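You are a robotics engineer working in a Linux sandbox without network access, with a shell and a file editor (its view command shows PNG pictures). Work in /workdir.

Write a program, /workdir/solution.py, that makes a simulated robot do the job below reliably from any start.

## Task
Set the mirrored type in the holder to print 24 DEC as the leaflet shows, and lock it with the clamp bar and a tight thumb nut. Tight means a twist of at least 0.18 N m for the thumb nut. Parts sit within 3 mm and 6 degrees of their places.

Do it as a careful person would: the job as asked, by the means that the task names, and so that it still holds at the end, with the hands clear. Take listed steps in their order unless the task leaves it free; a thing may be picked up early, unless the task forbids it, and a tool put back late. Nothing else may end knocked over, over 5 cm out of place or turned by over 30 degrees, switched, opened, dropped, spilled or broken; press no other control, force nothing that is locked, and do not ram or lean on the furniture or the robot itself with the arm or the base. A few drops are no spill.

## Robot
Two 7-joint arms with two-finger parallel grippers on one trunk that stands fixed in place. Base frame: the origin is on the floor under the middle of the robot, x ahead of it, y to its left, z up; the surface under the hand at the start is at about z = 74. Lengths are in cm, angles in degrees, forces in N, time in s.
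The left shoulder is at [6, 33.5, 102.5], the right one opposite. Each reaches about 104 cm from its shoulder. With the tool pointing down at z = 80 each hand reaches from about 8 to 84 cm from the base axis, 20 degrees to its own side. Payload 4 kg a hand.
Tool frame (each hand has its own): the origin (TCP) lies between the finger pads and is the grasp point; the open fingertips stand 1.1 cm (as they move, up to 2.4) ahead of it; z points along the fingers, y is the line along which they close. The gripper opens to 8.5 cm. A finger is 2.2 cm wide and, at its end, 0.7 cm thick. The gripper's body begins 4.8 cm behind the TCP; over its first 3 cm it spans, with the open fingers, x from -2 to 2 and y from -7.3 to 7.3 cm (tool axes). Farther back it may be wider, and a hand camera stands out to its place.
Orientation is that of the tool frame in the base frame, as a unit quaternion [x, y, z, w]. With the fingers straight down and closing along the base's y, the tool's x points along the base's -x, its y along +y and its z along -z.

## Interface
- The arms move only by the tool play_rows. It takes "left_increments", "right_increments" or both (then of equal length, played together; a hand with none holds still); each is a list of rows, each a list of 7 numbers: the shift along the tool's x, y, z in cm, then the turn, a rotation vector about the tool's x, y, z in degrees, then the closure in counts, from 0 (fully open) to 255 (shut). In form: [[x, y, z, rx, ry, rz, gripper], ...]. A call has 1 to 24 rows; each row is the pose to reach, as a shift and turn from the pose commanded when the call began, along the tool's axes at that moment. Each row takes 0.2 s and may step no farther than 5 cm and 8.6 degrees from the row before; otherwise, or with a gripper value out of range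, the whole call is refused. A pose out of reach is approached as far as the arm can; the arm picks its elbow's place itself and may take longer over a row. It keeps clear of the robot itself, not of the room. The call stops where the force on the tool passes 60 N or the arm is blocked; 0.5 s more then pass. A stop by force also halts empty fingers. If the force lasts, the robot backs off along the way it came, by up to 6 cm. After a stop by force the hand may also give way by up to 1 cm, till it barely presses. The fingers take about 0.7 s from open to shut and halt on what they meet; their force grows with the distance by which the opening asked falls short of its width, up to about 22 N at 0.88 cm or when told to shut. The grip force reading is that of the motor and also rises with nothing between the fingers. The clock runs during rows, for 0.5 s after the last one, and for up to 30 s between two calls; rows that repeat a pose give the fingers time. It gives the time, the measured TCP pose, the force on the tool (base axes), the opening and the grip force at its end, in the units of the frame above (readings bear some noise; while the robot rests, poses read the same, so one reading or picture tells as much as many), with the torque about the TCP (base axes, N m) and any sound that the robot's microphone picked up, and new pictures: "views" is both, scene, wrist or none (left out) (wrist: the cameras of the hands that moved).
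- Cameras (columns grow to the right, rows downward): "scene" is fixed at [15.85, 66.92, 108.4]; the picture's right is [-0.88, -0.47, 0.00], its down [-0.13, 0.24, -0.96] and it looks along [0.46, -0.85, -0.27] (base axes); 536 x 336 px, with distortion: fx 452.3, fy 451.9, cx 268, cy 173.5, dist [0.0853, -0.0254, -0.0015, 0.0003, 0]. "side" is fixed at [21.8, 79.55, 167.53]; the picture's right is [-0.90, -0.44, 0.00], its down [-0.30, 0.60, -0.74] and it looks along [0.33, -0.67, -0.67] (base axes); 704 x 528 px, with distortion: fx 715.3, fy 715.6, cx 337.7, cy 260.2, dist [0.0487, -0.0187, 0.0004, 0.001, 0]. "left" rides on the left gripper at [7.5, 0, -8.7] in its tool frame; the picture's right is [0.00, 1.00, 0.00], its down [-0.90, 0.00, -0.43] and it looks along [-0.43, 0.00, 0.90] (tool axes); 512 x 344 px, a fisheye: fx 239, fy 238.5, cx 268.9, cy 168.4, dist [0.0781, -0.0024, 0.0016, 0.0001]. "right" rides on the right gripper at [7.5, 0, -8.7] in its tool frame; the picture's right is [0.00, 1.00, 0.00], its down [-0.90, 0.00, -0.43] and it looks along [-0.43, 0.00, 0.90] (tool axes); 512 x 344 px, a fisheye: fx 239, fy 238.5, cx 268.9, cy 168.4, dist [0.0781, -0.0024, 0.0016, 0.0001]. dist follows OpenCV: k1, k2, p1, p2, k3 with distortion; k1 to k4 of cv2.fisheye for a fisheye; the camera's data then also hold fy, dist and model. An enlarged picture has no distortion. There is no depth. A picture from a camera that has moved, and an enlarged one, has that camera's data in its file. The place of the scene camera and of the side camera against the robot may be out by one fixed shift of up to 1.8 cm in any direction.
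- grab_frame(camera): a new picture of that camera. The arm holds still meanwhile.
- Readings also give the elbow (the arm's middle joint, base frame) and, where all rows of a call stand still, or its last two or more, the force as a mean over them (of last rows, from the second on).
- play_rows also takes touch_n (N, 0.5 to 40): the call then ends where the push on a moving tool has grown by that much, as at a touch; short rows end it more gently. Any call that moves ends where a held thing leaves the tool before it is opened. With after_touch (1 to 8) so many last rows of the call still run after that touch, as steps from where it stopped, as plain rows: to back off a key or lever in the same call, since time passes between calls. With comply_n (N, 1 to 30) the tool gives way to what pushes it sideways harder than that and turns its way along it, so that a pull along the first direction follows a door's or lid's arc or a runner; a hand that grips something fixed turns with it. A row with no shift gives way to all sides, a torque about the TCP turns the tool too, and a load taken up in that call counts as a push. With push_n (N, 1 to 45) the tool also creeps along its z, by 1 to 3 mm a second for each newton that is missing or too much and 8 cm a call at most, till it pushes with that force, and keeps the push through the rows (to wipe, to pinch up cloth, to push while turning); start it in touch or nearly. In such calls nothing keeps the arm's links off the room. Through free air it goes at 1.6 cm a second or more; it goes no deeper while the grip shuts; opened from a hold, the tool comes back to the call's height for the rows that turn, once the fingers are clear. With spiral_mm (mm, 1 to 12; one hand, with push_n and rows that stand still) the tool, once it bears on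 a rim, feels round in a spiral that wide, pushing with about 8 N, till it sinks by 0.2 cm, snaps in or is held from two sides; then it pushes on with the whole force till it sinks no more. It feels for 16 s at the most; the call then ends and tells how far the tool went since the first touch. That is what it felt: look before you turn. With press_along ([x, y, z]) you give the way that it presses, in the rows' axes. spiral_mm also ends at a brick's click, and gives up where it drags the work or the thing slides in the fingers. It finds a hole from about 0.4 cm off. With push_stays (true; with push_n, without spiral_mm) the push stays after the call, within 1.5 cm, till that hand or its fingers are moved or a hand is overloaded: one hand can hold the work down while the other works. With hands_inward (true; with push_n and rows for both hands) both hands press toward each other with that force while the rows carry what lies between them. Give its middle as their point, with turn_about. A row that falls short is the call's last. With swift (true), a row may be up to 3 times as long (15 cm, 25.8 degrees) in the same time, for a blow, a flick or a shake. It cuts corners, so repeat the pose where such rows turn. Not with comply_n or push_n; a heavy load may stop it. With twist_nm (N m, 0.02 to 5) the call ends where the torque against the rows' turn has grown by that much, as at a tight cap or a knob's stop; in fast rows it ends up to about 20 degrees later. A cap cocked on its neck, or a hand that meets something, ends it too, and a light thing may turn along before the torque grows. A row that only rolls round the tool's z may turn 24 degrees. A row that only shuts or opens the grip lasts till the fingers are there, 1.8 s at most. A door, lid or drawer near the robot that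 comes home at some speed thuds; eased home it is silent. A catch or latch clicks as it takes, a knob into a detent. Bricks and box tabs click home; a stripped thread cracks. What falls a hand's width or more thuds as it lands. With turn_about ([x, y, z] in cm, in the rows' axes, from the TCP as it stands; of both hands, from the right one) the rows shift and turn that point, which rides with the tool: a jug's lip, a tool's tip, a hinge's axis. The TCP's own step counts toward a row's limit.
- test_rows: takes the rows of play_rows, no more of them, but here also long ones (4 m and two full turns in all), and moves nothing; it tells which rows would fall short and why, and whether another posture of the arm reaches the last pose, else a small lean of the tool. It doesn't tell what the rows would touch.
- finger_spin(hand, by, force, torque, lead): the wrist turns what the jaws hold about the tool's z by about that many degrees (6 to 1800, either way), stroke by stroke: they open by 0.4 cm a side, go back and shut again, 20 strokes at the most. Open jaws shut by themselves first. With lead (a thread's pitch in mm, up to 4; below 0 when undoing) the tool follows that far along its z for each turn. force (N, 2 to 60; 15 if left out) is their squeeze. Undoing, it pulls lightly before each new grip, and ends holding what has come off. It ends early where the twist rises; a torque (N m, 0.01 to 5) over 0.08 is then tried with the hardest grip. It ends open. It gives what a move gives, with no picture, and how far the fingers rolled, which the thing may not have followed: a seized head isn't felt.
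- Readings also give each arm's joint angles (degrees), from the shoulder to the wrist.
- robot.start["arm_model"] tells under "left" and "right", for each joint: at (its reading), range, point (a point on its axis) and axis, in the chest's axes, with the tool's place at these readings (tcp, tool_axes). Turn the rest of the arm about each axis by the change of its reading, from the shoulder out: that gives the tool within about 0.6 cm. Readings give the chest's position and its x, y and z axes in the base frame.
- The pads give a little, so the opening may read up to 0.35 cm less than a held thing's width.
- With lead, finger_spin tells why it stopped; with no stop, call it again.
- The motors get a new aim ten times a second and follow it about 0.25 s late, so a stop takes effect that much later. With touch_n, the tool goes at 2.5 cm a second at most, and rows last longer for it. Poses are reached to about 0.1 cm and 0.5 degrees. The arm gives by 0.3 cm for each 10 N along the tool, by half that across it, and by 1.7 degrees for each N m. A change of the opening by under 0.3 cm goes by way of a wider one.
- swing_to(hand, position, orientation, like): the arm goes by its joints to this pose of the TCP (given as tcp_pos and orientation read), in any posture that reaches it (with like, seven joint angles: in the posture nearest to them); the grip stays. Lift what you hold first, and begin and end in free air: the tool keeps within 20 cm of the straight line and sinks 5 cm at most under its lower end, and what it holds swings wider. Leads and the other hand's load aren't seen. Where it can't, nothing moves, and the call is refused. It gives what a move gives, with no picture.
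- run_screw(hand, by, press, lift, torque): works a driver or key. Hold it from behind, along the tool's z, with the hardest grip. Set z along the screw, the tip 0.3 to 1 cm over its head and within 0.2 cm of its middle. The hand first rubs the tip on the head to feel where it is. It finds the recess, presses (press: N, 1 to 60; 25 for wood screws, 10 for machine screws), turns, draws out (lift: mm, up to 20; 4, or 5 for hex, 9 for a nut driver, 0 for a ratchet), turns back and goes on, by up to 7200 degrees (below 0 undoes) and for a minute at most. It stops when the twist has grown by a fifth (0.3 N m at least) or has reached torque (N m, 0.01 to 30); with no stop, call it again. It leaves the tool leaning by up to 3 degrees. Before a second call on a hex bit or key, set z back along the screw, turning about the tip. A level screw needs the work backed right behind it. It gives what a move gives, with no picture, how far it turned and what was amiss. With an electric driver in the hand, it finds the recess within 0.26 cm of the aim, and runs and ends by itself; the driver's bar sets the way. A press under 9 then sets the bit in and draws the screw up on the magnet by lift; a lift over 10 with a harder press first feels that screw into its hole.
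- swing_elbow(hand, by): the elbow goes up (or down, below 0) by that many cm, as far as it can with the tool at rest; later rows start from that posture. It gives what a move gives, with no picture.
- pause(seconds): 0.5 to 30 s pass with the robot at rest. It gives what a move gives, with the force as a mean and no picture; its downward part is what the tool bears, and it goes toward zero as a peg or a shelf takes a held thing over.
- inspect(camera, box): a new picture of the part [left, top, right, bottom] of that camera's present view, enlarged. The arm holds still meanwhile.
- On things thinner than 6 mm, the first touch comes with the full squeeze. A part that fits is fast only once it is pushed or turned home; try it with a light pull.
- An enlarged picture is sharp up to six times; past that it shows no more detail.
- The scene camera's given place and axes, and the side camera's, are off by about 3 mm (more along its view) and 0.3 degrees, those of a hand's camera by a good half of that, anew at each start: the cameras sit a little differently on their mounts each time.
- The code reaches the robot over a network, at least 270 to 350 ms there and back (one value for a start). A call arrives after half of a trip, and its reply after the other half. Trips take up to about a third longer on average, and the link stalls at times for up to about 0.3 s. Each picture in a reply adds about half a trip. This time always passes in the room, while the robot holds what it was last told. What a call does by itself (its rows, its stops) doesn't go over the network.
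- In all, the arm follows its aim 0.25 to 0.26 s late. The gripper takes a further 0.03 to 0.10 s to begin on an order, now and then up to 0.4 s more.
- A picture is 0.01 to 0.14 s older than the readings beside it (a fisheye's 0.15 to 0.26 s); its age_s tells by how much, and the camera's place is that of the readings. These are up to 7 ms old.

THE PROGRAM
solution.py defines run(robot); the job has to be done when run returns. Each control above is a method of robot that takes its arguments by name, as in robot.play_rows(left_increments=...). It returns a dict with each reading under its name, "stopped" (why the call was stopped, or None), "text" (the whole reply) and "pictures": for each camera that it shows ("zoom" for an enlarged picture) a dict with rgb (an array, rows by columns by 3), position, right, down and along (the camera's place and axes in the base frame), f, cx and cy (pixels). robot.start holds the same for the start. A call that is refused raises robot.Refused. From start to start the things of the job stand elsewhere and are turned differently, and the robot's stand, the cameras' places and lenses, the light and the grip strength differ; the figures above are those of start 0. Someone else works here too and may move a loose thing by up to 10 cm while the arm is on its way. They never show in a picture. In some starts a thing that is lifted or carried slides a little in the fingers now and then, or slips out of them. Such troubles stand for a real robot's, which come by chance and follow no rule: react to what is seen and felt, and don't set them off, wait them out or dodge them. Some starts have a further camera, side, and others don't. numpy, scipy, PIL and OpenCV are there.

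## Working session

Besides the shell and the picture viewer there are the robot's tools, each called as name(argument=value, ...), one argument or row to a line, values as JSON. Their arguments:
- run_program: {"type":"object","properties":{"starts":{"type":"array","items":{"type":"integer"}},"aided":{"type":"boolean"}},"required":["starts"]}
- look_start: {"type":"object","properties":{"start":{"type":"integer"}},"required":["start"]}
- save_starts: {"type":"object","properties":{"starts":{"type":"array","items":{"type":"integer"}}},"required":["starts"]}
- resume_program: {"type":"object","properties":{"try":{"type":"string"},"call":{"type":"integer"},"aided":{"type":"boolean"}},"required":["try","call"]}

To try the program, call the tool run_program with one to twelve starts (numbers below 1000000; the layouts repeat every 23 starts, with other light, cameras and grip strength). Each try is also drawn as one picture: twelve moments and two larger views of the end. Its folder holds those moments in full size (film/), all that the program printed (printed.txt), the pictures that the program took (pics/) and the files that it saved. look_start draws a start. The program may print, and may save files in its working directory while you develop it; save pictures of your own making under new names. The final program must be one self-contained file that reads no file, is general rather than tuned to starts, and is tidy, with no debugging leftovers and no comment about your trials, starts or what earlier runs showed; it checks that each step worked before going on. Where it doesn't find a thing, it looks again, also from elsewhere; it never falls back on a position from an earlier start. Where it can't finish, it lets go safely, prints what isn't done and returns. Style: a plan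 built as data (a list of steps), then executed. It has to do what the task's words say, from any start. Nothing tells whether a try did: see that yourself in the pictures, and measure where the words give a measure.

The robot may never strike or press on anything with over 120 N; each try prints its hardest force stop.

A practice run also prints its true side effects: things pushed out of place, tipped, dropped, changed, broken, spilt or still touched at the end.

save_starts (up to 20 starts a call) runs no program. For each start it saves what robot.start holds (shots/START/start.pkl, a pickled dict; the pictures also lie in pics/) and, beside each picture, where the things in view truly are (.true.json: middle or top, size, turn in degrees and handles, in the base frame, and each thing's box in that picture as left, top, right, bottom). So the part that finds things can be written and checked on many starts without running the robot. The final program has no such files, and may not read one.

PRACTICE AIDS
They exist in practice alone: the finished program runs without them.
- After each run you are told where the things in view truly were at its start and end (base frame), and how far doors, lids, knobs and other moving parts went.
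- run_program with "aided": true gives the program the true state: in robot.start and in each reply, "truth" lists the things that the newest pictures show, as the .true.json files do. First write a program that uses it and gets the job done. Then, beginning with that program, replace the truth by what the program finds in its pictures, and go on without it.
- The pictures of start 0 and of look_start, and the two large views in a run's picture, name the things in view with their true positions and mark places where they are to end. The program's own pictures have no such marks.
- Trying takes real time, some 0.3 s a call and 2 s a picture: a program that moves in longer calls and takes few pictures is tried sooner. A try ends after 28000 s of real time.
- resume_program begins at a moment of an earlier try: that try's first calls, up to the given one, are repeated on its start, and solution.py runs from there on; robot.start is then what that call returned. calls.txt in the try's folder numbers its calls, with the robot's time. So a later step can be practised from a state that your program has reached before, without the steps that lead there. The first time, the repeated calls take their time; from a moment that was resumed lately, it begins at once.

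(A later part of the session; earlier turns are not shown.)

```bash
cd /workdir && cat src/6_scene.py src/7_looks.py
```

```text
# ---------------------------------------------------------------- finding things

def turns_of(rests, yaws):
    return np.array([(turn(yaw * Z) @ turn(rest))[:3, :3] for rest in rests for yaw in yaws])


UPRIGHT = [0 * Z]
LEANING = [16 * heading(way) for way in range(0, 360, 90)]
LYING = [90 * Y, -90 * Y, 90 * X, -108 * X]
RESTING = turns_of(UPRIGHT + LEANING + LYING + [66 * X, 180 * X], range(0, 360, 12))
ALL_ROUND = [heading(137.5 * k, np.degrees(np.arccos(z))) for k, z in enumerate(np.linspace(-0.995, 0.995, 200))]
ANY_TILT = turns_of([swing(way, Z) for way in ALL_ROUND], range(0, 360, 15))
BAR_TILTS = turns_of([rotvec_of(turn(pitch * Y) @ turn(roll * X))
                      for pitch, roll in product(span(24, 8), range(-60, 91, 30))], range(0, 180, 5))
BLANK = "unread block"
PRISMS = {**{glyph: type_block(glyph) for glyph in GLYPHS}, BLANK: [BODY, FOOT], "spacer": SPACER, "nut": NUT,
          "bar": BAR, "holder": HOLDER, "mat": MAT, "leaflet": LEAFLET}
PITCH = {"bar": 0.35, "holder": 0.6, "mat": 1.2, "leaflet": 2.0}
SHAPES = {name: Shape(prisms, PITCH.get(name, 0.25)) for name, prisms in PRISMS.items()}

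RELIEF = Prism(oblong(-0.8, 0.8, -1.1, 1.1), 2.8, 3.0)
BULKS = {name: Bulk([BODY, FOOT, RELIEF] if prisms[0] is BODY else prisms, PITCH.get(name, 0.4))
         for name, prisms in PRISMS.items()}

Kind = namedtuple("Kind", "names paint clues turns spread cell least")
RED = Kind([*GLYPHS, "nut"], "red", lambda view: patches(view, "red", 0, 0.3), RESTING, 0.16, 0.08, 0.45)
GREY = Kind(["spacer"], "grey", grey_squares, RESTING, 0.85, 0.07, 0.65)
BRASS = Kind(["bar"], "brass", lambda view: patches(view, "brass", 0.8, 10),
             turns_of(UPRIGHT + [90 * X], range(0, 180, 4)), 2.4, 0.15, 0.55)
BEIGE = Kind([BLANK], "beige", lambda view: patches(view, "beige", 1.4, 3), RESTING, 0.5, 0.08, 0.45)
STEEL = Kind(["holder"], "dark", busiest_dark, turns_of(UPRIGHT, range(0, 360, 4)), 5.0, 0.2, 0.6)
NAVY = Kind(["mat"], "navy", lambda view: patches(view, "navy", 2, 100), turns_of(UPRIGHT, range(0, 180, 4)), 6, 0.3, 0.6)
PAPER = Kind(["leaflet"], "print", lambda view: [view.target], turns_of([63 * X], range(-120, -59, 3)), 22, 0.5, 0.55)
Thing = namedtuple("Thing", "name pose quality share")
REACHES = (0.4, 0.3, 0.2, 0.12, 0.08, 0.06)
VIEW_SLACK = np.diag([2, 2, 2, 300, 300, 300])  # two views of a thing can disagree by about a millimetre


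def candidates(kind, view, point, ground):
    """A few things of this kind that may explain what the picture shows at the point."""
    guesses = []
    for name in kind.names:
        scores, poses = search(SHAPES[name], view, point, ground, kind.paint, kind.turns, kind.spread, kind.cell)
        guesses += [(score, name, pose) for score, pose in zip(scores, poses)]
    tried, things = [], []
    for _, name, pose in sorted(guesses, key=lambda guess: -guess[0])[:80]:
        if len(tried) < 5 and all(name != n or norm(rotvec_of(pose @ inv(p))) > 40 for n, p in tried):
            tried.append((name, pose))
            shape = SHAPES[name]
            stiffness = np.diag([0, 0, 1] + [shape.radius ** 3 * 0.1] * 2 + [0])
            pose = fit(shape, pose, [view], kind.cell * np.array([4, 3, 2, 2, 1.5, 1.2, 1]), stiffness)
            things.append(Thing(name, pose, *rate(shape, pose, view, 0.6 * kind.cell)))
    return things


def recognise(kind, view, point, ground):
    return max(candidates(kind, view, point, ground), key=lambda thing: thing.quality)


def hunt(name, view, point):
    """Ways in which a part may lie near the line of sight to the point, at any tilt and on top of other things."""
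    turns, spread, cell = (BAR_TILTS, 4.0, 0.25) if name == "bar" else (ANY_TILT, 1.2, 0.15)
    kind = Kind([name], PRISMS[name][0].paint, None, turns, spread, cell, 0)
    return [thing for height in (0, 1.5, 3, 4.5) for thing in candidates(kind, view, point, TABLE + height)]


def bears_glyph(name, pose, views):
    """Whether no other glyph goes better with the block at this pose."""
    def score(glyph):
        return sum(rate(SHAPES[glyph], pose, view, 0.05)[0] for view in views)

    print("   glyph", name, sorted([(round(float(score(glyph)), 2), glyph) for glyph in GLYPHS])[::-1][:3])  # DEV
    return score(name) > 0.97 * max(map(score, GLYPHS))


def lookalikes(name):
    """The turns after which a part may look much the same: a block's on its base, the spacer's onto any side."""
    group = "O" if name == "spacer" else "C4" if name in GLYPHS else "C1"
    return [shift(1.2 * Z) @ turn(way) @ shift(-1.2 * Z) for way in Rotation.create_group(group).as_rotvec(degrees=True)]


def middle_of(thing):
    return carry(thing.pose, SHAPES[thing.name].middle)


def corners_of(thing):
    return carry(thing.pose, BULKS[thing.name].hull)


def has_paint(thing, paint):
    return any(prism.paint == paint for prism in PRISMS[thing.name])


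def gap_between(bulk, pose, other, other_pose):
    """About how far apart two bodies are; below zero if they overlap."""
    relative = inv(other_pose) @ pose
    apart = norm(carry(relative, bulk.middle) - other.middle) - bulk.radius - other.radius
    if apart > 5:
        return apart
    return min(other.gaps(carry(relative, bulk.skin)).min(), bulk.gaps(carry(inv(relative), other.skin)).min())


class Scene:
    """What stands where on the table."""

    def __init__(self):
        self.things = []
        self.seated = set()
        self.in_doubt = False

    def get(self, name):
        return next((thing for thing in self.things if thing.name == name), None)

    def forget(self, name):
        self.things = [thing for thing in self.things if thing.name != name]
        self.seated.discard(name)

    def drop(self, old):
        self.things = [thing for thing in self.things if thing is not old]

    def clear(self, point, radius):
        """Forget the loose things round a point."""
        self.things = [thing for thing in self.things if thing.name in (*self.seated, "mat", "leaflet")
                       or norm((middle_of(thing) - point)[:2]) > radius]

    def put(self, name, pose):
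        new = Thing(name, pose, 1.0, 1.0)
        self.forget(name)
        self.things = [thing for thing in self.things
                       if thing.name != BLANK or norm(middle_of(thing) - middle_of(new)) > 1.5] + [new]

    def seat(self, name, pose):
        self.put(name, pose)
        self.seated.add(name)

    def add(self, new):
        """Take in a sighting, unless it is at odds with a better one."""
        def clashes(thing):
            apart = norm(middle_of(thing) - middle_of(new))
            if thing.name == new.name:
                return apart < {"mat": 10, BLANK: 1.5}.get(new.name, np.inf)
            return apart < 1.5 and not {thing.name, new.name} & {"mat", "holder"}

        def worth(thing):
            return thing.quality * thing.share * (0.5 if thing.name == BLANK else 1)

        if all(worth(thing) < worth(new) for thing in self.things if clashes(thing)):
            self.things = [thing for thing in self.things if not clashes(thing)] + [new]
        elif new.name in GLYPHS:
            self.add(new._replace(name=BLANK))

    def is_new(self, view, point, paint):
        """Whether a patch of this paint lies on the table, and no thing that is known well accounts for it."""
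        end = view.spot(view.project(point), TABLE)
        for thing in self.things:
            if (has_paint(thing, paint) and thing.share > 0.9 or thing.name == "leaflet"
                    or paint == "grey" and thing.name != "mat"):
                if BULKS[thing.name].hides(carry(inv(thing.pose), [end]), carry(inv(thing.pose), view.eye))[0]:
                    return False
        return 30 < point[0] < 89 and abs(point[1]) < 62

    def strays(self, view, name):
        """Where over the holder the part's paint shows most, apart from other things that are known; if it does."""
        paint, holder = PRISMS[name][0].paint, self.get("holder").pose
        heat = view.paints[PAINTS.index(paint)] * view.free
        others = [thing for thing in self.things if thing.name != name and has_paint(thing, paint)]
        heat = heat * (1 - view.cover(map(corners_of, others)))
        if paint == "grey":
            heat = heat * ramp(view.tones[..., 0], -0.6, 0.3)
        region = ((-8, 8), (-5.5, 1.8), (0, SHELF)) if paint == "grey" else ((-11, 11), (-8, 4), (0, 7))
        _, most, _, pixel = cv2.minMaxLoc(blur(heat * view.cover([carry(holder, grid(*region))]), 0.6 * view.scale))
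        return [view.spot(np.array(pixel), TABLE + 3)] if most > 0.25 else []

    def is_over_holder(self, name):
        x, y, _ = carry(inv(self.get("holder").pose) @ self.get(name).pose, BULKS[name].skin).T
        return ((abs(x) < 8) & (abs(y + 1.85) < 3.7)).any()

    def ceiling(self):
        """The height at which a hand clears all but the leaflet. A part that is in doubt may lie on top of the type."""
        tops = [corners_of(thing)[:, 2].max() for thing in self.things if thing.name != "leaflet"]
        return max(tops + [TABLE + (9 if self.in_doubt else STUD_TOP)]) + 1.2

    def ground(self, point):
        """The height on which a thing at this place most likely stands."""
        height = 0
        for thing in self.things:
            x, y, _ = carry(inv(thing.pose), point)
            if thing.name == "mat":
                height = max(height, 0.6 * ramp(max(abs(x) - 9.5, abs(y) - 7.5), 1, -1))
            elif thing.name == "holder" and abs(x) < 8 and abs(y + 2) < 3.7:
                height = max(height, FLOOR if abs(y - ROW_Y) < 1 else SHELF)
            elif thing.name == "bar" and "bar" in self.seated and abs(x) < 6.6 and abs(y) < 1.9:
                height = max(height, SHELF + 1.4)
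        return TABLE + height

    def is_sunk(self, thing):
        """Whether the thing would have to be inside what it stands on."""
        return middle_of(thing)[2] < self.ground(middle_of(thing))

    def screen(self, view, name, pose):
        """Tell the view what may hide parts of the named thing."""
        middle = carry(pose, SHAPES[name].middle)
        view.screens = [(BULKS[thing.name], thing.pose) for thing in self.things
                        if thing.name not in (name, "mat", "leaflet", BLANK) and norm(middle_of(thing) - middle) < 11]

    def track(self, name, guesses, views, stiffness=np.zeros((6, 6))):
        """The best fit of a part to the views, starting from each of the guesses. All views have to bear it out."""
        shape, fits = SHAPES[name], []
        for view in views:
            self.screen(view, name, guesses[0])
        for guess in guesses:
            pose = fit(shape, guess, views, REACHES, stiffness)
            ratings = [rate(shape, fit(shape, pose, [view], (0.12, 0.06), VIEW_SLACK), view, 0.05, 0.5) for view in views]
            ratings = [(quality, share) for quality, share in ratings if share > 0.25] or [(0, 0)]
            evidence = sum(len(match_edges(shape, pose, view, 0.1).miss) for view in views) ** 0.5
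            fits.append((evidence * np.mean(ratings, 0)[0], len(fits), Thing(name, pose, *min(ratings))))
        return max(fits)[2]

    def room(self, bulk, pose, but=None):
        """The gap between a body and the nearest thing, the table included. Loose things count as a little larger."""
        gaps = [gap_between(bulk, pose, BULKS[thing.name], thing.pose) - 0.25 * (thing.name not in self.seated)
                for thing in self.things if thing.name != but]
        return min(gaps + [carry(pose, bulk.hull)[:, 2].min() - TABLE])
# ---------------------------------------------------------------- looking about

TILES = {"left": [(66, 10), (68, 38), (48, 40), (48, 12)], "right": [(66, -10), (68, -36), (48, -38), (48, -12)]}
SIGHTS = [unit(np.array([-np.tan(np.radians(down)), np.tan(np.radians(aside)), 1]))
          for down in (12, 0, 24) for aside in (0, -20, 20)]


class Lookout:
    """Moves the arms, one at a time, through free air and keeps the scene up to date."""

    def __init__(self, robot):
        self.scene = Scene()
        self.arms = {side: Arm(robot, side, self.scene) for side in ("left", "right")}
        self.arm = self.arms["right"]

    def misses_leaflet(self, pose, width=8.5, margin=2.0):
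        leaflet = self.scene.get("leaflet")
        return not leaflet or all(gap_between(bulk, pose, BULKS["leaflet"], leaflet.pose) > margin
                                  for bulk in hand_bulk(width))

    def travel(self, arm, goal, load=()):
        """Go up, over the table and down to the goal. The load is given as points in the tool frame."""
        start = arm.lifted(arm.aim, load)
        for detour in (0, 5, 10, 16):
            poses = arm.route(start, goal, load, detour)
            if all(self.misses_leaflet(pose, round(arm.width, 1), 0.8) for pose in poses[:-2]):
                break
        else:
            raise Mishap("the leaflet is in the way")
        stopped = arm.play(line(arm.aim, start, 1.5) + poses + line(poses[-1], goal, 1.0))
        if stopped == OUT_OF_REACH:
            arm.missed.append(goal)
            arm.unwind()
        if stopped:
            raise Mishap(f"the {arm.side} arm stopped on its way: {stopped}")
        arm.raise_elbow()

    def park(self, side):
        arm = self.arms[side]
        self.travel(arm, arm.parking)
        if arm.is_wound():
            arm.unwind()

    def use(self, side):
        """Make way for this arm."""
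        if self.arm is not self.arms[side]:
            self.park("left" if side == "right" else "right")
            self.arm = self.arms[side]
            self.arm.raise_elbow()
        return self.arm

    def look(self, target, distance, radius, way=Z, yaw=None):
        """A view of the target from about this distance and way, with the tool at about this yaw if one is given."""
        arm, target = self.arm, np.array(target, float)
        wish, effort = (yaw_and_lean(arm.aim)[0], 0.1) if yaw is None else (yaw, 0.5)
        choices = []
        for twist, lean, (rank, sight) in product(range(-180, 180, 20), (0, 14, 28, 42), enumerate(SIGHTS)):
            tool = tool_turn(wish + twist, lean * arm.outward(target))
            back = -tool[:3, :3] @ sight
            pose = shift(target + distance * back) @ tool @ shift(-CAMERA[:3, 3])
            choices.append((angle(back, way) + effort * abs(twist) + 0.2 * lean + 0.7 * rank, len(choices), pose))
        for _, _, pose in sorted(choices):
            pose = arm.lifted(pose)
            if arm.reaches(pose, 1.5) and self.misses_leaflet(pose):
                self.travel(arm, pose)
                return arm.picture(target, radius)
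        raise Mishap(f"the {arm.side} camera can't get near {target.round()}")

    def notice(self, view, kinds=(NAVY, RED, BRASS, BEIGE, GREY)):
        """Add to the scene what is new in the view."""
        for kind in kinds:
            for point in kind.clues(view):
                spacer = self.scene.get("spacer")
                if kind is GREY and spacer and spacer.quality * spacer.share > 0.78:
                    break
                inside = view.shows(view.project(point + grid((-1, 1), (-1, 1), [0]))).all()
                if inside and self.scene.is_new(view, point, kind.paint):
                    thing = self.examine(kind, view, point) if kind.cell < 0.2 else recognise(kind, view, point, TABLE)
                    print("   seen", _n[0], thing.name, middle_of(thing).round(1), round(thing.quality, 2), round(thing.share, 2))  # DEV
                    if thing.quality > kind.least and thing.share > 0.6:
                        self.scene.add(thing)

    def examine(self, kind, view, point):
        """The part at a point, from a closer picture if need be."""
        if kind.cell * view.scale < 2.2:
            view = self.arm.picture(point, 2.2 * SHAPES[kind.names[0]].radius ** 0.8)
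            point = min(kind.clues(view), key=lambda clue: norm(clue - point), default=point)
        ground = self.scene.ground(point)
        thing = recognise(kind, view, point, ground)
        if self.scene.in_doubt and thing.name in ("nut", BLANK) and 0.25 < thing.quality < 0.6:
            tilted = recognise(kind._replace(names=[thing.name], turns=ANY_TILT), view, point, ground)
            thing = max(thing, tilted, key=lambda thing: thing.quality)
        unread = thing.name in GLYPHS and angle(thing.pose[:3, 2], view.eye - point) > 62
        return thing._replace(name=BLANK) if unread else thing

    def find_leaflet(self):
        for y, way in ((4, heading(170, 60)), (-8, heading(160, 50)), (16, heading(185, 55))):
            view = self.look((86, y, 87), 44, 36, way)
            thing = recognise(PAPER, view, view.target, TABLE)
            print("   seen", view.number, thing.name, middle_of(thing).round(1), rotvec_of(thing.pose).round(), round(thing.quality, 2), round(thing.share, 2))  # DEV
            if thing.quality > PAPER.least:
                self.scene.add(thing)
            if thing.quality > 0.8:
                break
        if not self.scene.get("leaflet"):
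            raise Mishap("the leaflet is not to be seen")

    def find_holder(self):
        for x, y in ((62, 2), (64, -14), (64, 18), (48, 0), (56, -28), (56, 32)):
            self.notice(self.look((x, y, TABLE), 32, 20), [STEEL])
            if self.scene.get("holder"):
                return
        raise Mishap("the holder is not to be seen")

    def measure_holder(self):
        """Look at the holder from all round, to learn just where it is and how the camera sits on the hand."""
        holder = self.scene.get("holder")
        middle = carry(holder.pose, (0, -2, SHELF))
        side = self.arm.sign
        views = [self.look(middle, distance, 11, heading(side * yaw + 180, lean), side * yaw) for yaw, distance, lean in
                 ((80, 17, 25), (100, 28, 0), (170, 22, 15), (250, 28, 20), (270, 17, 25))]
        known = STEEL._replace(turns=holder.pose[None, :3, :3], spread=3.0, cell=0.12)
        sightings = [recognise(known, view, middle, TABLE).pose for view in views]
        pose, fix = calibrate(SHAPES["holder"], sightings, views)
        quality = sorted(rate(SHAPES["holder"], pose, view, 0.05)[0] for view in views)[1]
        print("   holder", pose[:3, 3].round(2), rotvec_of(pose).round(2), "fix", fix[:3, 3].round(2), rotvec_of(fix).round(2), round(quality, 2))  # DEV
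        if quality < 0.5:
            raise Mishap("the holder could not be measured")
        self.arm.camera_fix = self.arm.camera_fix @ fix
        self.scene.seat("holder", (pose + holder.pose) / 2 if "holder" in self.scene.seated else pose)

    def survey(self, way=Z):
        for x, y in TILES[self.arm.side]:
            self.notice(self.look((x, y, TABLE + 1), 29, 19, way))

    def search_holder(self, name):
        """Look from three sides for a part that has fallen on the holder."""
        middle = carry(self.scene.get("holder").pose, (0, -2, SHELF))
        views = [self.look(middle, 25, 11, way) for way in (Z, heading(135, 35), heading(225, 35))]
        known = self.scene.get(name)
        found = known and self.scene.track(name, [known.pose], views)
        if not found or found.quality < 0.7:
            guesses = [thing.pose for view in views for point in self.scene.strays(view, name)
                       for thing in hunt(name, view, point) if not self.scene.is_sunk(thing)]
            found = guesses and self.scene.track(name, guesses, views)
        if found: print("   on holder", name, views[0].number, middle_of(found).round(1), found.pose[2, :3].round(2), round(found.quality, 2), round(found.share, 2))  # DEV
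        if found and found.quality > 0.5 and not self.scene.is_sunk(found):
            self.scene.put(name, found.pose)

    def look_at(self, target, distance, radius, way=Z):
        """A view with the arm that is nearer to the target, unless the one in use is near enough."""
        if abs(target[1] - self.arm.shoulder[1]) > 45:
            self.use("left" if target[1] > 0 else "right")
        return self.look(target, distance, radius, way)

    def read_blanks(self):
        """Look at the face of each block whose glyph has not shown yet."""
        for thing in [thing for thing in self.scene.things if thing.name == BLANK]:
            self.scene.drop(thing)
            self.notice(self.look_at(middle_of(thing), 20, 7, unit(thing.pose[:3, 2] + 1.05 * Z)))

    def find(self, name, near=None):
        """Look for a part: round the given place, on the holder, then all over the table from several sides.

        A lying block whose glyph can't be read is taken for the one sought, to be checked once it stands.
        """
        def searches():
            for way in (Z, heading(150, 25)) * (near is not None):
                yield self.notice(self.look_at((*near[:2], TABLE + 1), 30, 19, way))
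            yield
            yield self.search_holder(name)
            for way in (heading(120, 25), heading(240, 25), Z):
                for side in sorted(self.arms, key=lambda side: side != self.arm.side):
                    self.use(side)
                    yield self.survey(way)

        if self.scene.get(name) and near is None:
            return
        self.scene.in_doubt = True
        for _ in searches():
            if not self.scene.get(name):
                self.read_blanks()
            blank = self.scene.get(BLANK)
            if not self.scene.get(name) and name in GLYPHS and blank and blank.pose[2, 2] < 0.7:
                self.scene.put(name, blank.pose)
            if self.scene.get(name):
                return
        raise Mishap(f"{name} is not to be seen")
```

```bash
cd /workdir && cat src/8_grips.py
```

```text
# ---------------------------------------------------------------- choosing how to take a part

# A grip is the tool's pose in the part's frame; a move takes a part with it to a goal, or drags it if its opening is 0.
Grip = namedtuple("Grip", "cost tool width slack", defaults=(0.45,))
Move = namedtuple("Move", "side grip symmetry opening goal final")
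# A handle tells where a part may be pinched, and how it may be left halfway to being the right way up.
Handle = namedtuple("Handle", "core sides depths slides symmetries halfway")
BLOCK_HANDLE = Handle(1.4 * Z, ((Y, 2.4), (X, 2.2)), (0.1, -0.15, -0.4), (0, 0.25, 0.5, 0.75, 0.95), (0,),
                      [-22 * X, 22 * X, 22 * Y, -22 * Y] + LYING[:3])
HANDLES = {
    "bar": Handle(0.54 * Z, ((Y, 3.78), (Z, 1.08)), (0.25, 0.05, -0.2), (0, 1.2), (0, 180), [60 * X, -60 * X]),
    "nut": Handle(2.05 * Z, ((Y, 2.7),), (0.9, 0.45, 0.2, -0.1, -0.4), (0,), range(0, 360, 30), LYING[:2]),
}
FOOT_BULK = Bulk([FOOT], 0.3)
STAGES = sorted(product(range(41, 60, 3), range(-15, 16, 3)), key=lambda spot: norm(np.subtract(spot, (48, 0))))


def handle_of(name):
    return HANDLES.get(name, BLOCK_HANDLE)


def points_down(tool, within=62):
    return angle(tool[:3, 2], -Z) < within


@lru_cache(None)
def grips_of(name):
    """The ways of pinching a part, the surest first."""
    handle, grips = handle_of(name), []
    slides = sorted({side * slide for slide in handle.slides for side in (-1, 1)})
    leans = [0] + [side * lean for lean in (8, 16, 24, 32, 45, 58, 75, 90, 105, 122, 135, 150, 165) for side in (-1, 1)]
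    for (axis, width), side, lean, skew in product(handle.sides, (1, -1), leans + [180], (0, -4, 4, -8, 8)):
        across, down = side * axis, -Y if axis is Z else -Z
        tool = np.eye(4)
        tool[:3, :3] = np.c_[np.cross(across, down), across, down]
        tool = tool @ turn(lean * Y) @ turn(skew * X)
        for (shallow, depth), slide in product(enumerate(handle.depths), slides):
            pose = shift(handle.core) @ tool @ shift(slide, 0, depth - tip_ahead(width))
            if name in HANDLES:
                sound = not skew or depth >= 0.2
            else:
                sound = axis is X or gap_between(hand_bulk(width)[0], pose, FOOT_BULK, np.eye(4)) > 0.25
            if sound:
                grips.append(Grip(6 * shallow + 2 * handle.slides.index(abs(slide)) + 8 * abs(skew), pose, width))
    return grips


def rough_grips(name, pose):
    """Level pinches of a part as it lies, whatever its tilt: it turns between the fingers as they close."""
    hull, core, grips = BULKS[name].hull, carry(pose, handle_of(name).core), []
    for yaw, lean, (shallow, depth) in product(range(0, 360, 10), (0, -18, 18), enumerate((0.3, -0.1, -0.5, -0.9))):
        tool = inv(pose) @ shift(core) @ tool_turn(yaw) @ turn(lean * Y)
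        across = carry(inv(tool), hull)[:, 1]
        width, skew = np.ptp(across), np.degrees(np.arccos(abs(tool[:3, 1]).max().clip(0, 1)))
        if width < 6:
            tool = tool @ shift(0, across.min() + width / 2, depth - tip_ahead(min(width, 3)))
            grips.append(Grip(12 * shallow + skew, tool, width, width - 0.9))
    return grips


class Planner:
    """Chooses an arm, a grip and, where the part can't go straight to its place, a spot to set it down on the way."""

    def __init__(self, arms, scene):
        self.arms, self.scene = arms, scene

    def fits(self, name, pose, width, margin=0.1):
        fingers, rest = hand_bulk(round(width, 1))
        return self.scene.room(fingers, pose, name) > margin and self.scene.room(rest, pose, name) > 0.45

    def reaches(self, arm, pose):
        """Whether the arm gets down to the pose and up again, short of where the other one waits."""
        if abs(pose[1, 3] - arm.shoulder[1]) > 54:
            return False
        return arm.reaches(pose) and arm.reaches(arm.lifted(pose @ shift(0, 0, -3)) @ shift(0, 0, -1.5), 0.2)

    def opening_for(self, name, pose, grip):
        """The opening with which the hand gets round the part, or None."""
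        if self.fits(name, pose, grip.width):
            for spare in (2.0, 1.2, 0.6):
                if all(self.fits(name, pose @ shift(0, 0, -back), grip.width + spare) for back in (0, 1.5, 3)):
                    return grip.width + spare
        return None

    def can_open(self, name, pose, width, margin=0.1):
        return all(self.fits(name, shift(0, 0, rise) @ pose, width + spare, margin)
                   for rise, spare in product((0, 1.5), (-0.2, 0.5)))

    def can_leave(self, arm, name, pose, width):
        return self.reaches(arm, pose) and self.can_open(name, pose, width)

    def takes(self, name, grips, in_use):
        """The arms and grips that can take the part where it lies, the best first."""
        choices, pose = [], self.scene.get(name).pose
        for degrees in handle_of(name).symmetries:
            symmetry = turn(degrees * Z)
            for grip in grips:
                tool = pose @ symmetry @ grip.tool
                lean = angle(tool[:3, 2], -Z)
                for side in self.arms if points_down(tool) else ():
                    cost = grip.cost + 0.5 * lean + 4 * (side != in_use) + 0.03 * angle(tool[:3, 0], self.arms[side].aim[:3, 0])
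                    choices.append((cost, len(choices), side, grip, symmetry, tool))
        for _, _, side, grip, symmetry, tool in sorted(choices):
            if self.reaches(self.arms[side], tool):
                yield side, grip, symmetry, tool

    def free_spots(self, name):
        """The few spots, in reach of both arms, with the most room for the part."""
        def room(spot):
            gaps = [BULKS[thing.name].gaps(carry(inv(thing.pose), [[*spot, TABLE + 0.5]])).min() + 2.5 * (thing.name == "mat")
                    for thing in self.scene.things if thing.name != name]
            return min(*gaps, BULKS[name].radius + 4.5)

        return sorted(STAGES, key=room, reverse=True)[:6]

    def stage_for(self, arm, name, grip, rests, spots):
        """A pose on one of the spots at which this grip can leave the part. A lying part gets its top to one side."""
        bulk, now = BULKS[name], yaw_and_lean(arm.aim)[0]
        for rest in (turn(rest) for rest in rests if points_down(turn(rest) @ grip.tool)):
            rest = shift(-carry(rest, bulk.middle) * [1, 1, 0] - carry(rest, bulk.hull)[:, 2].min() * Z) @ rest
            if not self.can_open(name, shift(0, 0, TABLE) @ rest @ grip.tool, grip.width + 0.7):
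                continue
            yaws = now - yaw_and_lean(rest @ grip.tool)[0] + np.array(sorted(range(-180, 180, 30), key=abs))
            for spot, yaw in product(spots, yaws):
                pose = shift(*spot, TABLE) @ turn(yaw * Z) @ rest
                if -0.65 < pose[0, 2] < 0.1 and self.can_leave(arm, name, pose @ grip.tool, grip.width + 0.7):
                    return pose
        return None

    def move_for(self, name, places, in_use):
        """The next move that brings the part nearer to one of these places, which are all alike."""
        limit = 17 if name in HANDLES else 33
        final = [grip for grip in grips_of(name) if points_down(grip.tool, limit) and abs(grip.tool[1, 1]) > 0.9999]
        for side, grip, symmetry, tool in self.takes(name, final, in_use):
            arm = self.arms[side]
            handiest = sorted(places, key=lambda place: abs(arm.posture(place @ grip.tool).roll))
            goal = next((place for place in handiest if self.can_leave(arm, name, place @ grip.tool, grip.width)), None)
            opening = goal is not None and self.opening_for(name, tool, grip)
            if opening:
                return Move(side, grip, symmetry, opening, goal, True)
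        spots, pose = self.free_spots(name), self.scene.get(name).pose
        for grips, rests in ((grips_of(name), UPRIGHT), (grips_of(name), handle_of(name).halfway),
                             (rough_grips(name, pose), [rotvec_of(pose)])):
            usable = [grip for grip in grips if any(points_down(turn(rest) @ grip.tool) for rest in rests)]
            for side, grip, symmetry, tool in self.takes(name, usable, in_use):
                opening = self.opening_for(name, tool, grip)
                goal = self.stage_for(self.arms[side], name, grip, rests, spots) if opening else None
                if goal is not None:
                    return Move(side, grip, symmetry, opening, goal, False)
        return self.drag_for(name, in_use)

    def drag_for(self, name, in_use):
        """With shut fingers on top of the part, the drag that best lets a hand take it afterwards."""
        thing, bulk = self.scene.get(name), BULKS[name]
        takes = list(islice(self.takes(name, grips_of(name), in_use), 8))

        def merit(offset):
            gaps = np.array([min(gap_between(bulk, shift(t * offset) @ thing.pose, BULKS[other.name], other.pose)
                                 for other in self.scene.things if other is not thing) for t in (0.1, 0.4, 0.7, 1)])
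            opening = max((self.opening_for(name, shift(offset) @ tool, grip) or grip.width) - grip.width
                          for _, grip, _, tool in takes) if takes else 0
            farness = norm((middle_of(thing) + offset)[:2] - STAGES[0])
            return 10 * np.minimum(gaps, 0.3).sum() + 2 * opening - 0.1 * farness - 0.1 * norm(offset)

        offset = max((length * heading(way) for length in (2, 4, 7) for way in range(0, 360, 20)), key=merit)
        top = np.r_[middle_of(thing)[:2], corners_of(thing)[:, 2].max()]
        for lean, yaw, arm in product((0, 10, 20), range(0, 360, 20), self.arms.values()):
            pose = shift(top) @ tool_turn(yaw, lean * arm.outward(top)) @ shift(0, 0, -tip_ahead(0))
            if all(self.reaches(arm, tool) and self.fits(name, tool, 0) for tool in (pose, shift(offset) @ pose)):
                return Move(arm.side, Grip(0, inv(thing.pose) @ pose, 0), np.eye(4), 0, shift(offset) @ thing.pose, False)
        raise Mishap(f"no hand gets at {name}")

    def spinning_grasp(self, pose, in_use):
        """The arm, and the grasp as near the vertical as it can reach, for turning the nut at this pose."""
        head = carry(pose, HANDLES["nut"].core)
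        for lean, side in product((0, 2, 4, 6), sorted(self.arms, key=lambda side: side != in_use)):
            arm = self.arms[side]
            grasps = [shift(head) @ tool_turn(yaw, lean * arm.outward(head)) @ shift(0, 0, 0.45 - tip_ahead(2.7))
                      for yaw in range(0, 360, 30)]
            grasp = min(grasps, key=lambda grasp: abs(arm.posture(grasp).roll))
            if self.reaches(arm, grasp):
                return side, grasp
        raise Mishap("no hand reaches the stud")
```

```bash
cd /workdir && cat src/9_job.py; grep -n "" runs/031_start145/log.txt | sed -n '/measure bar 102/,/seat bar 109/p' | cut -c1-220
```

```text
# ---------------------------------------------------------------- handling

ROW = ("2", "4", "spacer", "D", "E", "C")  # mirrored type reads from the right end of the holder
END_WALL, TYPE_TOP, BAR_TOP, THREAD_TOP = 6.715, FLOOR + 3.0, SHELF + 1.12, STUD_TOP - 0.53
BAR_DROP = 1.72  # how high the type keeps the fingers, and so the bar, over the bar's place
TWIST = 0.25  # N m, with a margin over the 0.18 that counts as tight
PLACES = {**{name: shift(END_WALL - 1.1 - 2.2 * slot, ROW_Y, FLOOR) for slot, name in enumerate(ROW)},
          "bar": shift(0, 0, SHELF), "nut": shift(0, 0, BAR_TOP)}
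SLIDES = [shift(x, 0, z) @ turn(tilt * Y) for x, z, tilt in product((0, -0.6, 0.6), (0, 0.6), (0, -15, 15))]
Load = namedtuple("Load", "name pose width")


class Handler(Lookout):
    """Measures parts, picks them up and sets them down."""

    def __init__(self, robot):
        super().__init__(robot)
        self.planner = Planner(self.arms, self.scene)
        self.last_part = None
        self.load = None

    def measure(self, name, hover):
        """Fix a part's pose from two sides, ending at the hover pose. Tells whether it is still about where it was."""
        thing, arm = self.scene.get(name), self.arm
        middle, radius = middle_of(thing), SHAPES[name].radius + 1.5
        way = Z if angle(carry(hover, CAMERA[:3, 3]) - middle, Z) > 18 else -hover[:3, 2]
        views = [self.look(middle, 15 + radius, radius, way, yaw_and_lean(hover)[0])]
        self.notice(arm.picture(middle, radius + 5), (RED, BRASS, BEIGE))
        self.travel(arm, hover)
        views.append(arm.picture(middle, radius))
        found = self.scene.track(name, [thing.pose @ alike for alike in lookalikes(name)], views)
        if found.quality < 0.65:
            print("   poor", round(found.quality, 2))  # DEV
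            found = self.scene.track(name, [guess.pose for guess in [found, *hunt(name, views[0], middle)]], views)
            found = self.scene.track(name, [found.pose @ alike for alike in lookalikes(name)], views)
        print("   measure", name, views[0].number, middle_of(found).round(2), "moved", (middle_of(found) - middle).round(2), rotvec_of(inv(thing.pose) @ found.pose).round(), "q", round(found.quality, 2), round(found.share, 2))  # DEV
        self.scene.forget(name)
        if found.quality < 0.5 or name in GLYPHS and not bears_glyph(name, found.pose, views):
            self.find(name, middle)
            return False
        self.scene.put(name, found.pose)
        self.scene.in_doubt = False
        return True

    def grasp_of(self, name, move):
        return self.scene.get(name).pose @ move.symmetry @ move.grip.tool

    def hover_for(self, name, move):
        return self.arm.lifted(self.grasp_of(name, move) @ shift(0, 0, -3))

    def approach(self, name, places):
        """Bring a hand over the part, look at it afresh, and give the move to make from there."""
        self.last_part = name
        for _ in range(6):
            self.find(name)
            move = self.planner.move_for(name, places, self.arm.side)
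            arm = self.use(move.side)
            hover = self.hover_for(name, move)
            if self.measure(name, hover):
                move = self.planner.move_for(name, places, self.arm.side)
                if move.side == arm.side and is_near(hover, self.hover_for(name, move), 3, 35):
                    return move
        raise Mishap(f"{name} could not be measured")

    def reach(self, name, grasp, opening):
        """From just above, bring the open fingers round a part."""
        arm, over = self.arm, grasp @ shift(0, 0, -3)
        arm.open_to(opening)
        if arm.move(over, 0.8, touch_n=8) or arm.settle(over, 0.08) or arm.move(grasp, 0.3, touch_n=6):
            raise Mishap(f"the fingers met something on their way to {name}")

    def pick(self, name, move):
        arm, grasp = self.arm, self.grasp_of(name, move)
        print("   pick", name, move.side, "final" if move.final else "stage", "tool", move.grip.tool[:3, 3].round(2), "lean", round(angle(move.grip.tool[:3, 2], -Z)), "cost", move.grip.cost, "open", move.opening, "yaw", round(yaw_and_lean(grasp)[0]), np.round(arm.posture(grasp)[:4]), round(move.grip.slack, 1))  # DEV
        self.reach(name, grasp, move.opening)
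        arm.shut()
        print("   shut", arm.width, "arm error", (arm.pose - grasp)[:3, 3].round(2), arm.force)  # DEV
        if not -move.grip.slack < arm.width - move.grip.width < 0.3:
            raise Mishap(f"the fingers did not close on {name}")
        core, planned = handle_of(name).core, inv(move.grip.tool)
        miss = carry(inv(arm.pose) @ self.scene.get(name).pose, core) - carry(planned, core)
        self.load = Load(name, shift(miss * [1, 0, 1]) @ planned, min(move.grip.width, arm.width + 0.45))
        self.scene.forget(name)
        stopped = self.rise()
        self.check_hold()
        if stopped and arm.force[2] < -10:
            self.release(0.6)
            raise Mishap(f"{name} is stuck where it lies")

    def drag(self, name, move):
        """Press on a part that has no room for the fingers, and draw it into the open."""
        arm, offset = self.arm, (move.goal - self.scene.get(name).pose)[:3, 3]
        arm.shut()
        if arm.move(shift(0, 0, -1.5) @ self.grasp_of(name, move), 0.25, touch_n=5):
            arm.move(shift(offset) @ arm.aim, 0.3, push_n=14)
        print("   drag", name, offset.round(1), (arm.pose - self.grasp_of(name, move))[:3, 3].round(2), arm.force)  # DEV
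        self.scene.put(name, move.goal)
        self.rise()
        arm.open_to(8.5)

    def advance(self, name, places):
        """Make the next move with a part, and give it. After a final one the part is in the hand."""
        move = self.approach(name, places)
        if not move.opening:
            self.drag(name, move)
            return move
        self.pick(name, move)
        if not move.final:
            self.set_down(move.goal)
        return move

    def fetch(self, name, places):
        """Get the part into a hand, by way of free spots if need be, with a grip that suits one of the places. Gives it."""
        for _ in range(6):
            move = self.advance(name, places)
            if move.final:
                return move.goal
        raise Mishap(f"no grip on {name} suits its place")

    def check_hold(self):
        if self.arm.width < self.load.width - 0.6:
            raise Mishap(f"{self.load.name} slipped out of the fingers")

    def outline(self):
        """The corners of what the hand holds, in the tool frame."""
        return carry(self.load.pose, BULKS[self.load.name].hull) if self.load else ()

    def rise(self):
        return self.arm.move(self.arm.lifted(self.arm.aim, self.outline()), 0.5, touch_n=20)

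    def regard(self):
        """See how the part sits in the fingers now, and tell whether it showed. It can slide in the plane of the pads."""
        self.check_hold()
        arm, (name, held, width) = self.arm, self.load
        shape = SHAPES[name]
        view = arm.picture(carry(arm.pose @ held, shape.middle), shape.radius + 1.2)
        axes = np.kron(np.eye(2), arm.pose[:3, :3])
        firm, loose = (axes @ np.diag([give, 30, give, 300, 20 * give, 300]) @ axes.T for give in (3, 0.1))
        found = self.scene.track(name, [arm.pose @ held], [view], firm)
        slid = self.scene.track(name, [arm.pose @ slide @ held for slide in SLIDES[:1 if found.quality > 0.65 else None]], [view], loose)
        print("   firm/loose", round(found.quality, 2), round(slid.quality, 2))  # DEV
        if slid.quality > found.quality + 0.08:
            found = slid
        print("   in hand", view.number, (carry(inv(arm.pose) @ found.pose, shape.middle) - carry(held, shape.middle)).round(2), rotvec_of(inv(arm.pose) @ found.pose @ inv(held)).round(1), "q", round(found.quality, 2), round(found.share, 2), "w", arm.width)  # DEV
        if found.quality > 0.4:
            self.load = Load(name, inv(arm.pose) @ found.pose, width)
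        return found.quality > 0.4

    def bring(self, goal):
        """Carry the part to just over a goal."""
        self.travel(self.arm, self.arm.lifted(goal @ inv(self.load.pose), self.outline()), self.outline())

    def way_left(self, goal):
        """Where the part is, in the axes of its goal."""
        return (inv(goal) @ self.arm.pose @ self.load.pose)[:3, 3]

    def feed(self, goal, step, force):
        """Move the part toward a pose till something holds it up. Gives what is left of the way."""
        for _ in range(5):
            before = self.arm.pose
            stopped = self.arm.move(goal @ inv(self.load.pose), step, touch_n=force)
            self.check_hold()
            print("   feed", (inv(self.holder) @ goal)[:3, 3].round(2), "left", self.way_left(goal).round(2), "F", (self.arm.force @ self.holder[:3, :3]).round(1), stopped and stopped[:30])  # DEV
            if not stopped or norm((self.arm.pose - before)[:3, 3]) < 0.07:
                break
        return self.way_left(goal)

    def release(self, spare):
        name, held, width = self.load
        self.scene.put(name, self.arm.pose @ held)
        self.withdraw(width + spare)

    def withdraw(self, opening):
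        self.load = None
        self.arm.open_to(opening)
        self.rise()
        self.arm.open_to(8.5)

    def set_down(self, goal):
        self.bring(goal)
        self.regard()
        if self.feed(shift(0, 0, 0.6) @ goal, 0.5, 4)[2] < 0.3:
            self.feed(shift(0, 0, -0.6) @ goal, 0.15, 3)
        self.release(1.2)

    def let_go(self):
        """Set down on a free spot what the hand holds, and lift the open hand clear."""
        arm = self.arm
        arm.play([arm.aim] * 3)
        if not self.load or arm.width < 0.5:
            return self.withdraw(min(arm.width + (arm.closure == SHUT), 8.5))
        self.load = self.load._replace(width=min(self.load.width, arm.width + 0.3))
        self.rise()
        self.regard()
        name, held, width = self.load
        rests, spots = UPRIGHT + handle_of(name).halfway, self.planner.free_spots(name)
        goal = self.planner.stage_for(arm, name, Grip(0, inv(held), width), rests, spots)
        if goal is not None:
            return self.set_down(goal)
        arm.move(shift(0, 0, TABLE - arm.aim[2, 3]) @ arm.aim, 0.3, touch_n=3)
        self.release(1.2)


class Setter(Handler):
    """The steps of the job."""

    @property
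    def holder(self):
        return self.scene.get("holder").pose

    def place_of(self, name):
        return self.holder @ PLACES[name]

    def review(self, names):
        """Look from two sides at those of the parts that should be in their places, and note which of them are."""
        names = [name for name in names if self.scene.get(name)
                 and norm((self.scene.get(name).pose - self.place_of(name))[:2, 3]) < 0.8]
        if not names:
            return
        corners = np.vstack([carry(self.place_of(name), BULKS[name].hull) for name in names])
        middle = corners.mean(0)
        radius = norm(corners - middle, axis=1).max() + 1.2
        along = yaw_and_lean(self.holder @ DOWN)[0]
        yaw = along + 180 * round((yaw_and_lean(self.arm.aim)[0] - along) / 180)
        views = [self.look(middle, 15 + 1.3 * radius, radius, heading(yaw + 180, lean), yaw) for lean in (37, 0)]
        for name in names:
            pose, hull = self.scene.get(name).pose, BULKS[name].hull
            turns = handle_of(name).symmetries
            place = min((self.place_of(name) @ turn(degrees * Z) for degrees in turns), key=lambda place: norm(place - pose))
            found = self.scene.track(name, [place, pose], views, np.diag([0, 0, 1, 30, 30, 30]))
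            miss = abs(carry(inv(place) @ found.pose, hull) - hull).max()
            print("   seat", name, views[0].number, (inv(place) @ found.pose)[:3, 3].round(2), rotvec_of(inv(place) @ found.pose).round(1), "miss", round(miss, 2), "q", round(found.quality, 2), round(found.share, 2))  # DEV
            seated = name in self.scene.seated
            if seated and found.share < 0.35:
                continue
            if found.quality < 0.4 or name in GLYPHS and not seated and not bears_glyph(name, found.pose, views):
                self.scene.forget(name)
            elif miss < (0.55 if seated else 0.33):
                self.scene.seat(name, place if miss < 0.15 else found.pose)
            else:
                self.scene.put(name, found.pose)

    def confirm(self, *names):
        self.review(names)
        for name in names:
            if name not in self.scene.seated:
                raise Mishap(f"{name} is not in its place")

    def hover(self, goal, within):
        """Put the part at a pose in free air, after a look at how it sits in the fingers."""
        shows, (name, held, width) = self.regard(), self.load
        tool = goal @ inv(held)
        if not (shows and self.arm.reaches(tool, 0.1) and self.planner.can_open(name, tool, width, -0.12)):
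            raise Mishap(f"{name} has shifted in the fingers")
        if norm(self.feed(goal, 0.3, 4)) > 0.4 or self.arm.settle(tool, within):
            raise Mishap(f"{name} met something on its way down")

    def insert(self, goal, height, depth):
        """From this height lower the part to a goal, and on by up to this depth. If it catches, lift it and try again."""
        for _ in range(3):
            self.hover(goal @ shift(0, 0, height), 0.06)
            self.feed(goal @ shift(0, 0, -depth), 0.12, 5)
            if self.way_left(goal)[2] > 0.25 and self.load.name == "nut":
                self.arm.feel_for_hole()
                print("   spiral", self.way_left(goal).round(2), self.arm.force)  # DEV
            if self.way_left(goal)[2] < 0.25:
                return
            self.feed(goal @ shift(0, 0, height), 0.3, 10)
        raise Mishap(f"{self.load.name} did not go into its place")

    def in_the_way(self, name):
        """The other blocks that lie in the channel at or beyond this block's place, the farthest first."""
        place = inv(self.place_of(name))
        spots = [(*carry(place, middle_of(thing)), thing.name) for thing in self.scene.things
                 if thing.name in (*GLYPHS, "spacer") and thing.name != name]
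        end = -END_WALL - PLACES[name][0, 3]
        return [other for x, y, z, other in sorted(spots) if end < x < 1.1 and abs(y) < 2 and z > 0.8]

    def set_type(self, name):
        """Lower a block into the channel a little short of its place, then slide it up to its neighbour."""
        place = self.place_of(name)
        self.find(name)
        self.review([name])
        if name in self.scene.seated:
            return
        for other in self.in_the_way(name):
            self.advance(other, [])
        self.fetch(name, [place])
        self.bring(place @ shift(-0.35, 0, 0))
        self.hover(place @ shift(-0.35, 0, 3.4), 0.1)
        if name == ROW[-1]:
            self.hover(place @ shift(-0.35, 0, 1.3), 0.15)
        self.insert(place @ shift(-0.12 if name == ROW[-1] else -0.35, 0, 0), 1.3, 0.3)
        here = shift(self.arm.pose[:3, 3] + 0.04 * Z) @ spin(self.arm.aim) @ self.load.pose
        for force in (3, 6):
            if self.feed(here @ shift(0.2 - (inv(place) @ here)[0, 3], 0, 0), 0.1, force)[0] > -0.4:
                break
        self.release(0.5)
        self.confirm(name)

    def set_bar(self, name):
        """Thread the bar onto the stud as far as the fingers clear the type, and let it slide down onto its pins."""
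        self.confirm(*ROW)
        entry = self.place_of(name) @ shift(0, 0, BAR_DROP)
        self.fetch(name, [entry])
        self.bring(entry)
        self.insert(entry, 0.85, 0.4)
        self.release(0.6)
        self.confirm(name)

    def is_on_stud(self, name):
        miss = inv(self.place_of(name)) @ self.scene.get(name).pose
        return norm(miss[:2, 3]) < 0.35 and angle(miss[:3, 2], Z) < 12

    def set_nut(self, name):
        """Put the nut on the stud, take a new, upright grip on it and spin it down till it is tight."""
        self.find(name)
        entries = [self.holder @ shift(0, 0, THREAD_TOP) @ turn(degrees * Z) for degrees in HANDLES[name].symmetries]
        if not self.is_on_stud(name):
            entry = self.fetch(name, entries)
            self.bring(entry)
            self.insert(entry, 0.9, 0.3)
            self.release(1.0)
        side, grasp = self.planner.spinning_grasp(entries[0], self.arm.side)
        arm = self.use(side)
        if not self.measure(name, arm.lifted(grasp @ shift(0, 0, -3))) or not self.is_on_stud(name):
            raise Mishap("the nut is not on the stud")
        height = np.clip((inv(self.holder) @ self.scene.get(name).pose)[2, 3], BAR_TOP, THREAD_TOP)
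        self.reach(name, shift(0, 0, height - THREAD_TOP) @ grasp, 4.4)
        tight = self.tighten()
        self.withdraw(4.4)
        self.scene.put(name, self.place_of(name))
        if not tight:
            raise Mishap("the nut did not get tight")
        self.confirm(name)

    def tighten(self):
        """Spin the nut till two tries running meet the full twist. Tells whether they did."""
        arm, firm = self.arm, 0
        for _ in range(7):
            reply = arm.robot.finger_spin(hand=arm.side, by=900, torque=TWIST, lead=1.0)
            arm.read(reply)
            arm.aim = arm.pose
            print("   spin", reply["fingers rolled"], reply["strokes"], reply["stopped"], (inv(self.holder) @ arm.pose)[:3, 3].round(2))  # DEV
            firm = firm + 1 if "to the torque asked" in (reply["stopped"] or "") else 0
            if firm > 1 and reply["fingers rolled"] < 45:
                return True
        return False

    def take_bearings(self, side):
        """Find the leaflet and the holder, measure the holder with this arm's camera, and look over its side."""
        self.use(side)
        self.look((50, 15 * self.arm.sign, TABLE), 30, 19)
        if not self.scene.get("leaflet"):
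            self.find_leaflet()
        if not self.scene.get("holder"):
            self.find_holder()
        self.measure_holder()
        self.survey()

    def recover(self):
        """After a mishap: free the hand, find the part last handled, get it off the type, and check the holder."""
        self.let_go()
        name, scene = self.last_part, self.scene
        if not name:
            return
        spot = middle_of(scene.get(name)) if scene.get(name) else self.arm.pose[:3, 3]
        scene.clear(spot, 8)
        self.find(name, spot)
        if name not in scene.seated and scene.is_over_holder(name):
            self.search_holder(name)
            if "bar" not in scene.seated and corners_of(scene.get(name))[:, 2].max() > TABLE + TYPE_TOP + 0.4:
                self.advance(name, [])
        for names in (["bar"], ROW):
            if "bar" not in scene.seated:
                self.review(names)


# ---------------------------------------------------------------- the plan

Step = namedtuple("Step", "label action subject")
PLAN = [
    *(Step(f"bring the {side} arm into posture", Setter.park, side) for side in ("left", "right")),
    *(Step(f"look over the {side} side", Setter.take_bearings, side) for side in ("left", "right")),
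    *(Step(f"set the {name} in the holder", Setter.set_type, name) for name in ROW),
    Step("lay on the clamp bar", Setter.set_bar, "bar"),
    Step("tighten the thumb nut", Setter.set_nut, "nut"),
    *(Step(f"take the {side} hand clear", Setter.park, side) for side in ("left", "right")),
]
MOST_MISHAPS, MOST_ALIKE = 20, 6


def run(robot):
    setter, done, mishaps = Setter(robot), set(), []
    step = PLAN[0]

    def remaining():
        """Parts count as done only while they are seen to be in their places."""
        return [step for step in PLAN if not (step.subject in setter.scene.seated if step.subject in PLACES else step in done)]

    while remaining() and len(mishaps) < MOST_MISHAPS and not (mishaps and mishaps.count(mishaps[-1]) >= MOST_ALIKE):
        try:
            if mishaps:
                setter.recover()
            while remaining():
                step = remaining()[0]
                step.action(setter, step.subject)
                done.add(step)
        except Exception as error:
            mishaps.append(f"Could not {step.label}: {error}.")
            print(mishaps[-1])
            if not isinstance(error, Mishap): print(traceback.format_exc())  # DEV
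    if not remaining():
        print("Done: the type is set and locked.")
        return
    try:
        setter.let_go()
    except Exception as error:
        print(f"While letting go: {error}.")
    print("Not done: " + "; ".join(step.label for step in remaining()) + ".")
199:   measure bar 102 [44.07 -0.08 74.44] moved [ 0.04  0.06 -0.12] [-0. -1. -0.] q 0.95 1.0
200:   measure bar 105 [44.06 -0.08 74.42] moved [-0.01  0.   -0.02] [-0.  0.  0.] q 0.95 1.0
201:   pick bar left final tool [1.2  0.   2.57] lean 0 cost 2 open 5.779999999999999 yaw -175 [50. 39. 39. 46.] 0.5
202:   settle [ 0.01 -0.09  0.01] [ 0.3 -0.4  0.2]
203:   settle [-0.06  0.01 -0.06] [-0.4  0.2 -0.2]
204:   shut 3.79 arm error [ 0.05 -0.06  0.01] [0.14 0.1  0.37]
205:   firm/loose 0.37 0.81
206:   in hand 108 [0.01 0.   0.58] [ 0.  -0.1  0. ] q 0.81 0.9 w 3.79
207:   feed [ 0.   -0.    5.12] left [-0.04  0.08  0.05] F [-0.4 -0.  -5.1] None
208:   settle [-0.06 -0.03 -0.04] [-0.1  0.3  0.2]
209:   feed [ 0.   -0.    3.87] left [ 0.03 -0.04  0.12] F [-0.3 -0.4 -3.2] None
210:   seat bar 109 [0.13 0.11 1.43] [ 0.3  0.2 -0.6] miss 1.46 q 0.52 0.99
```

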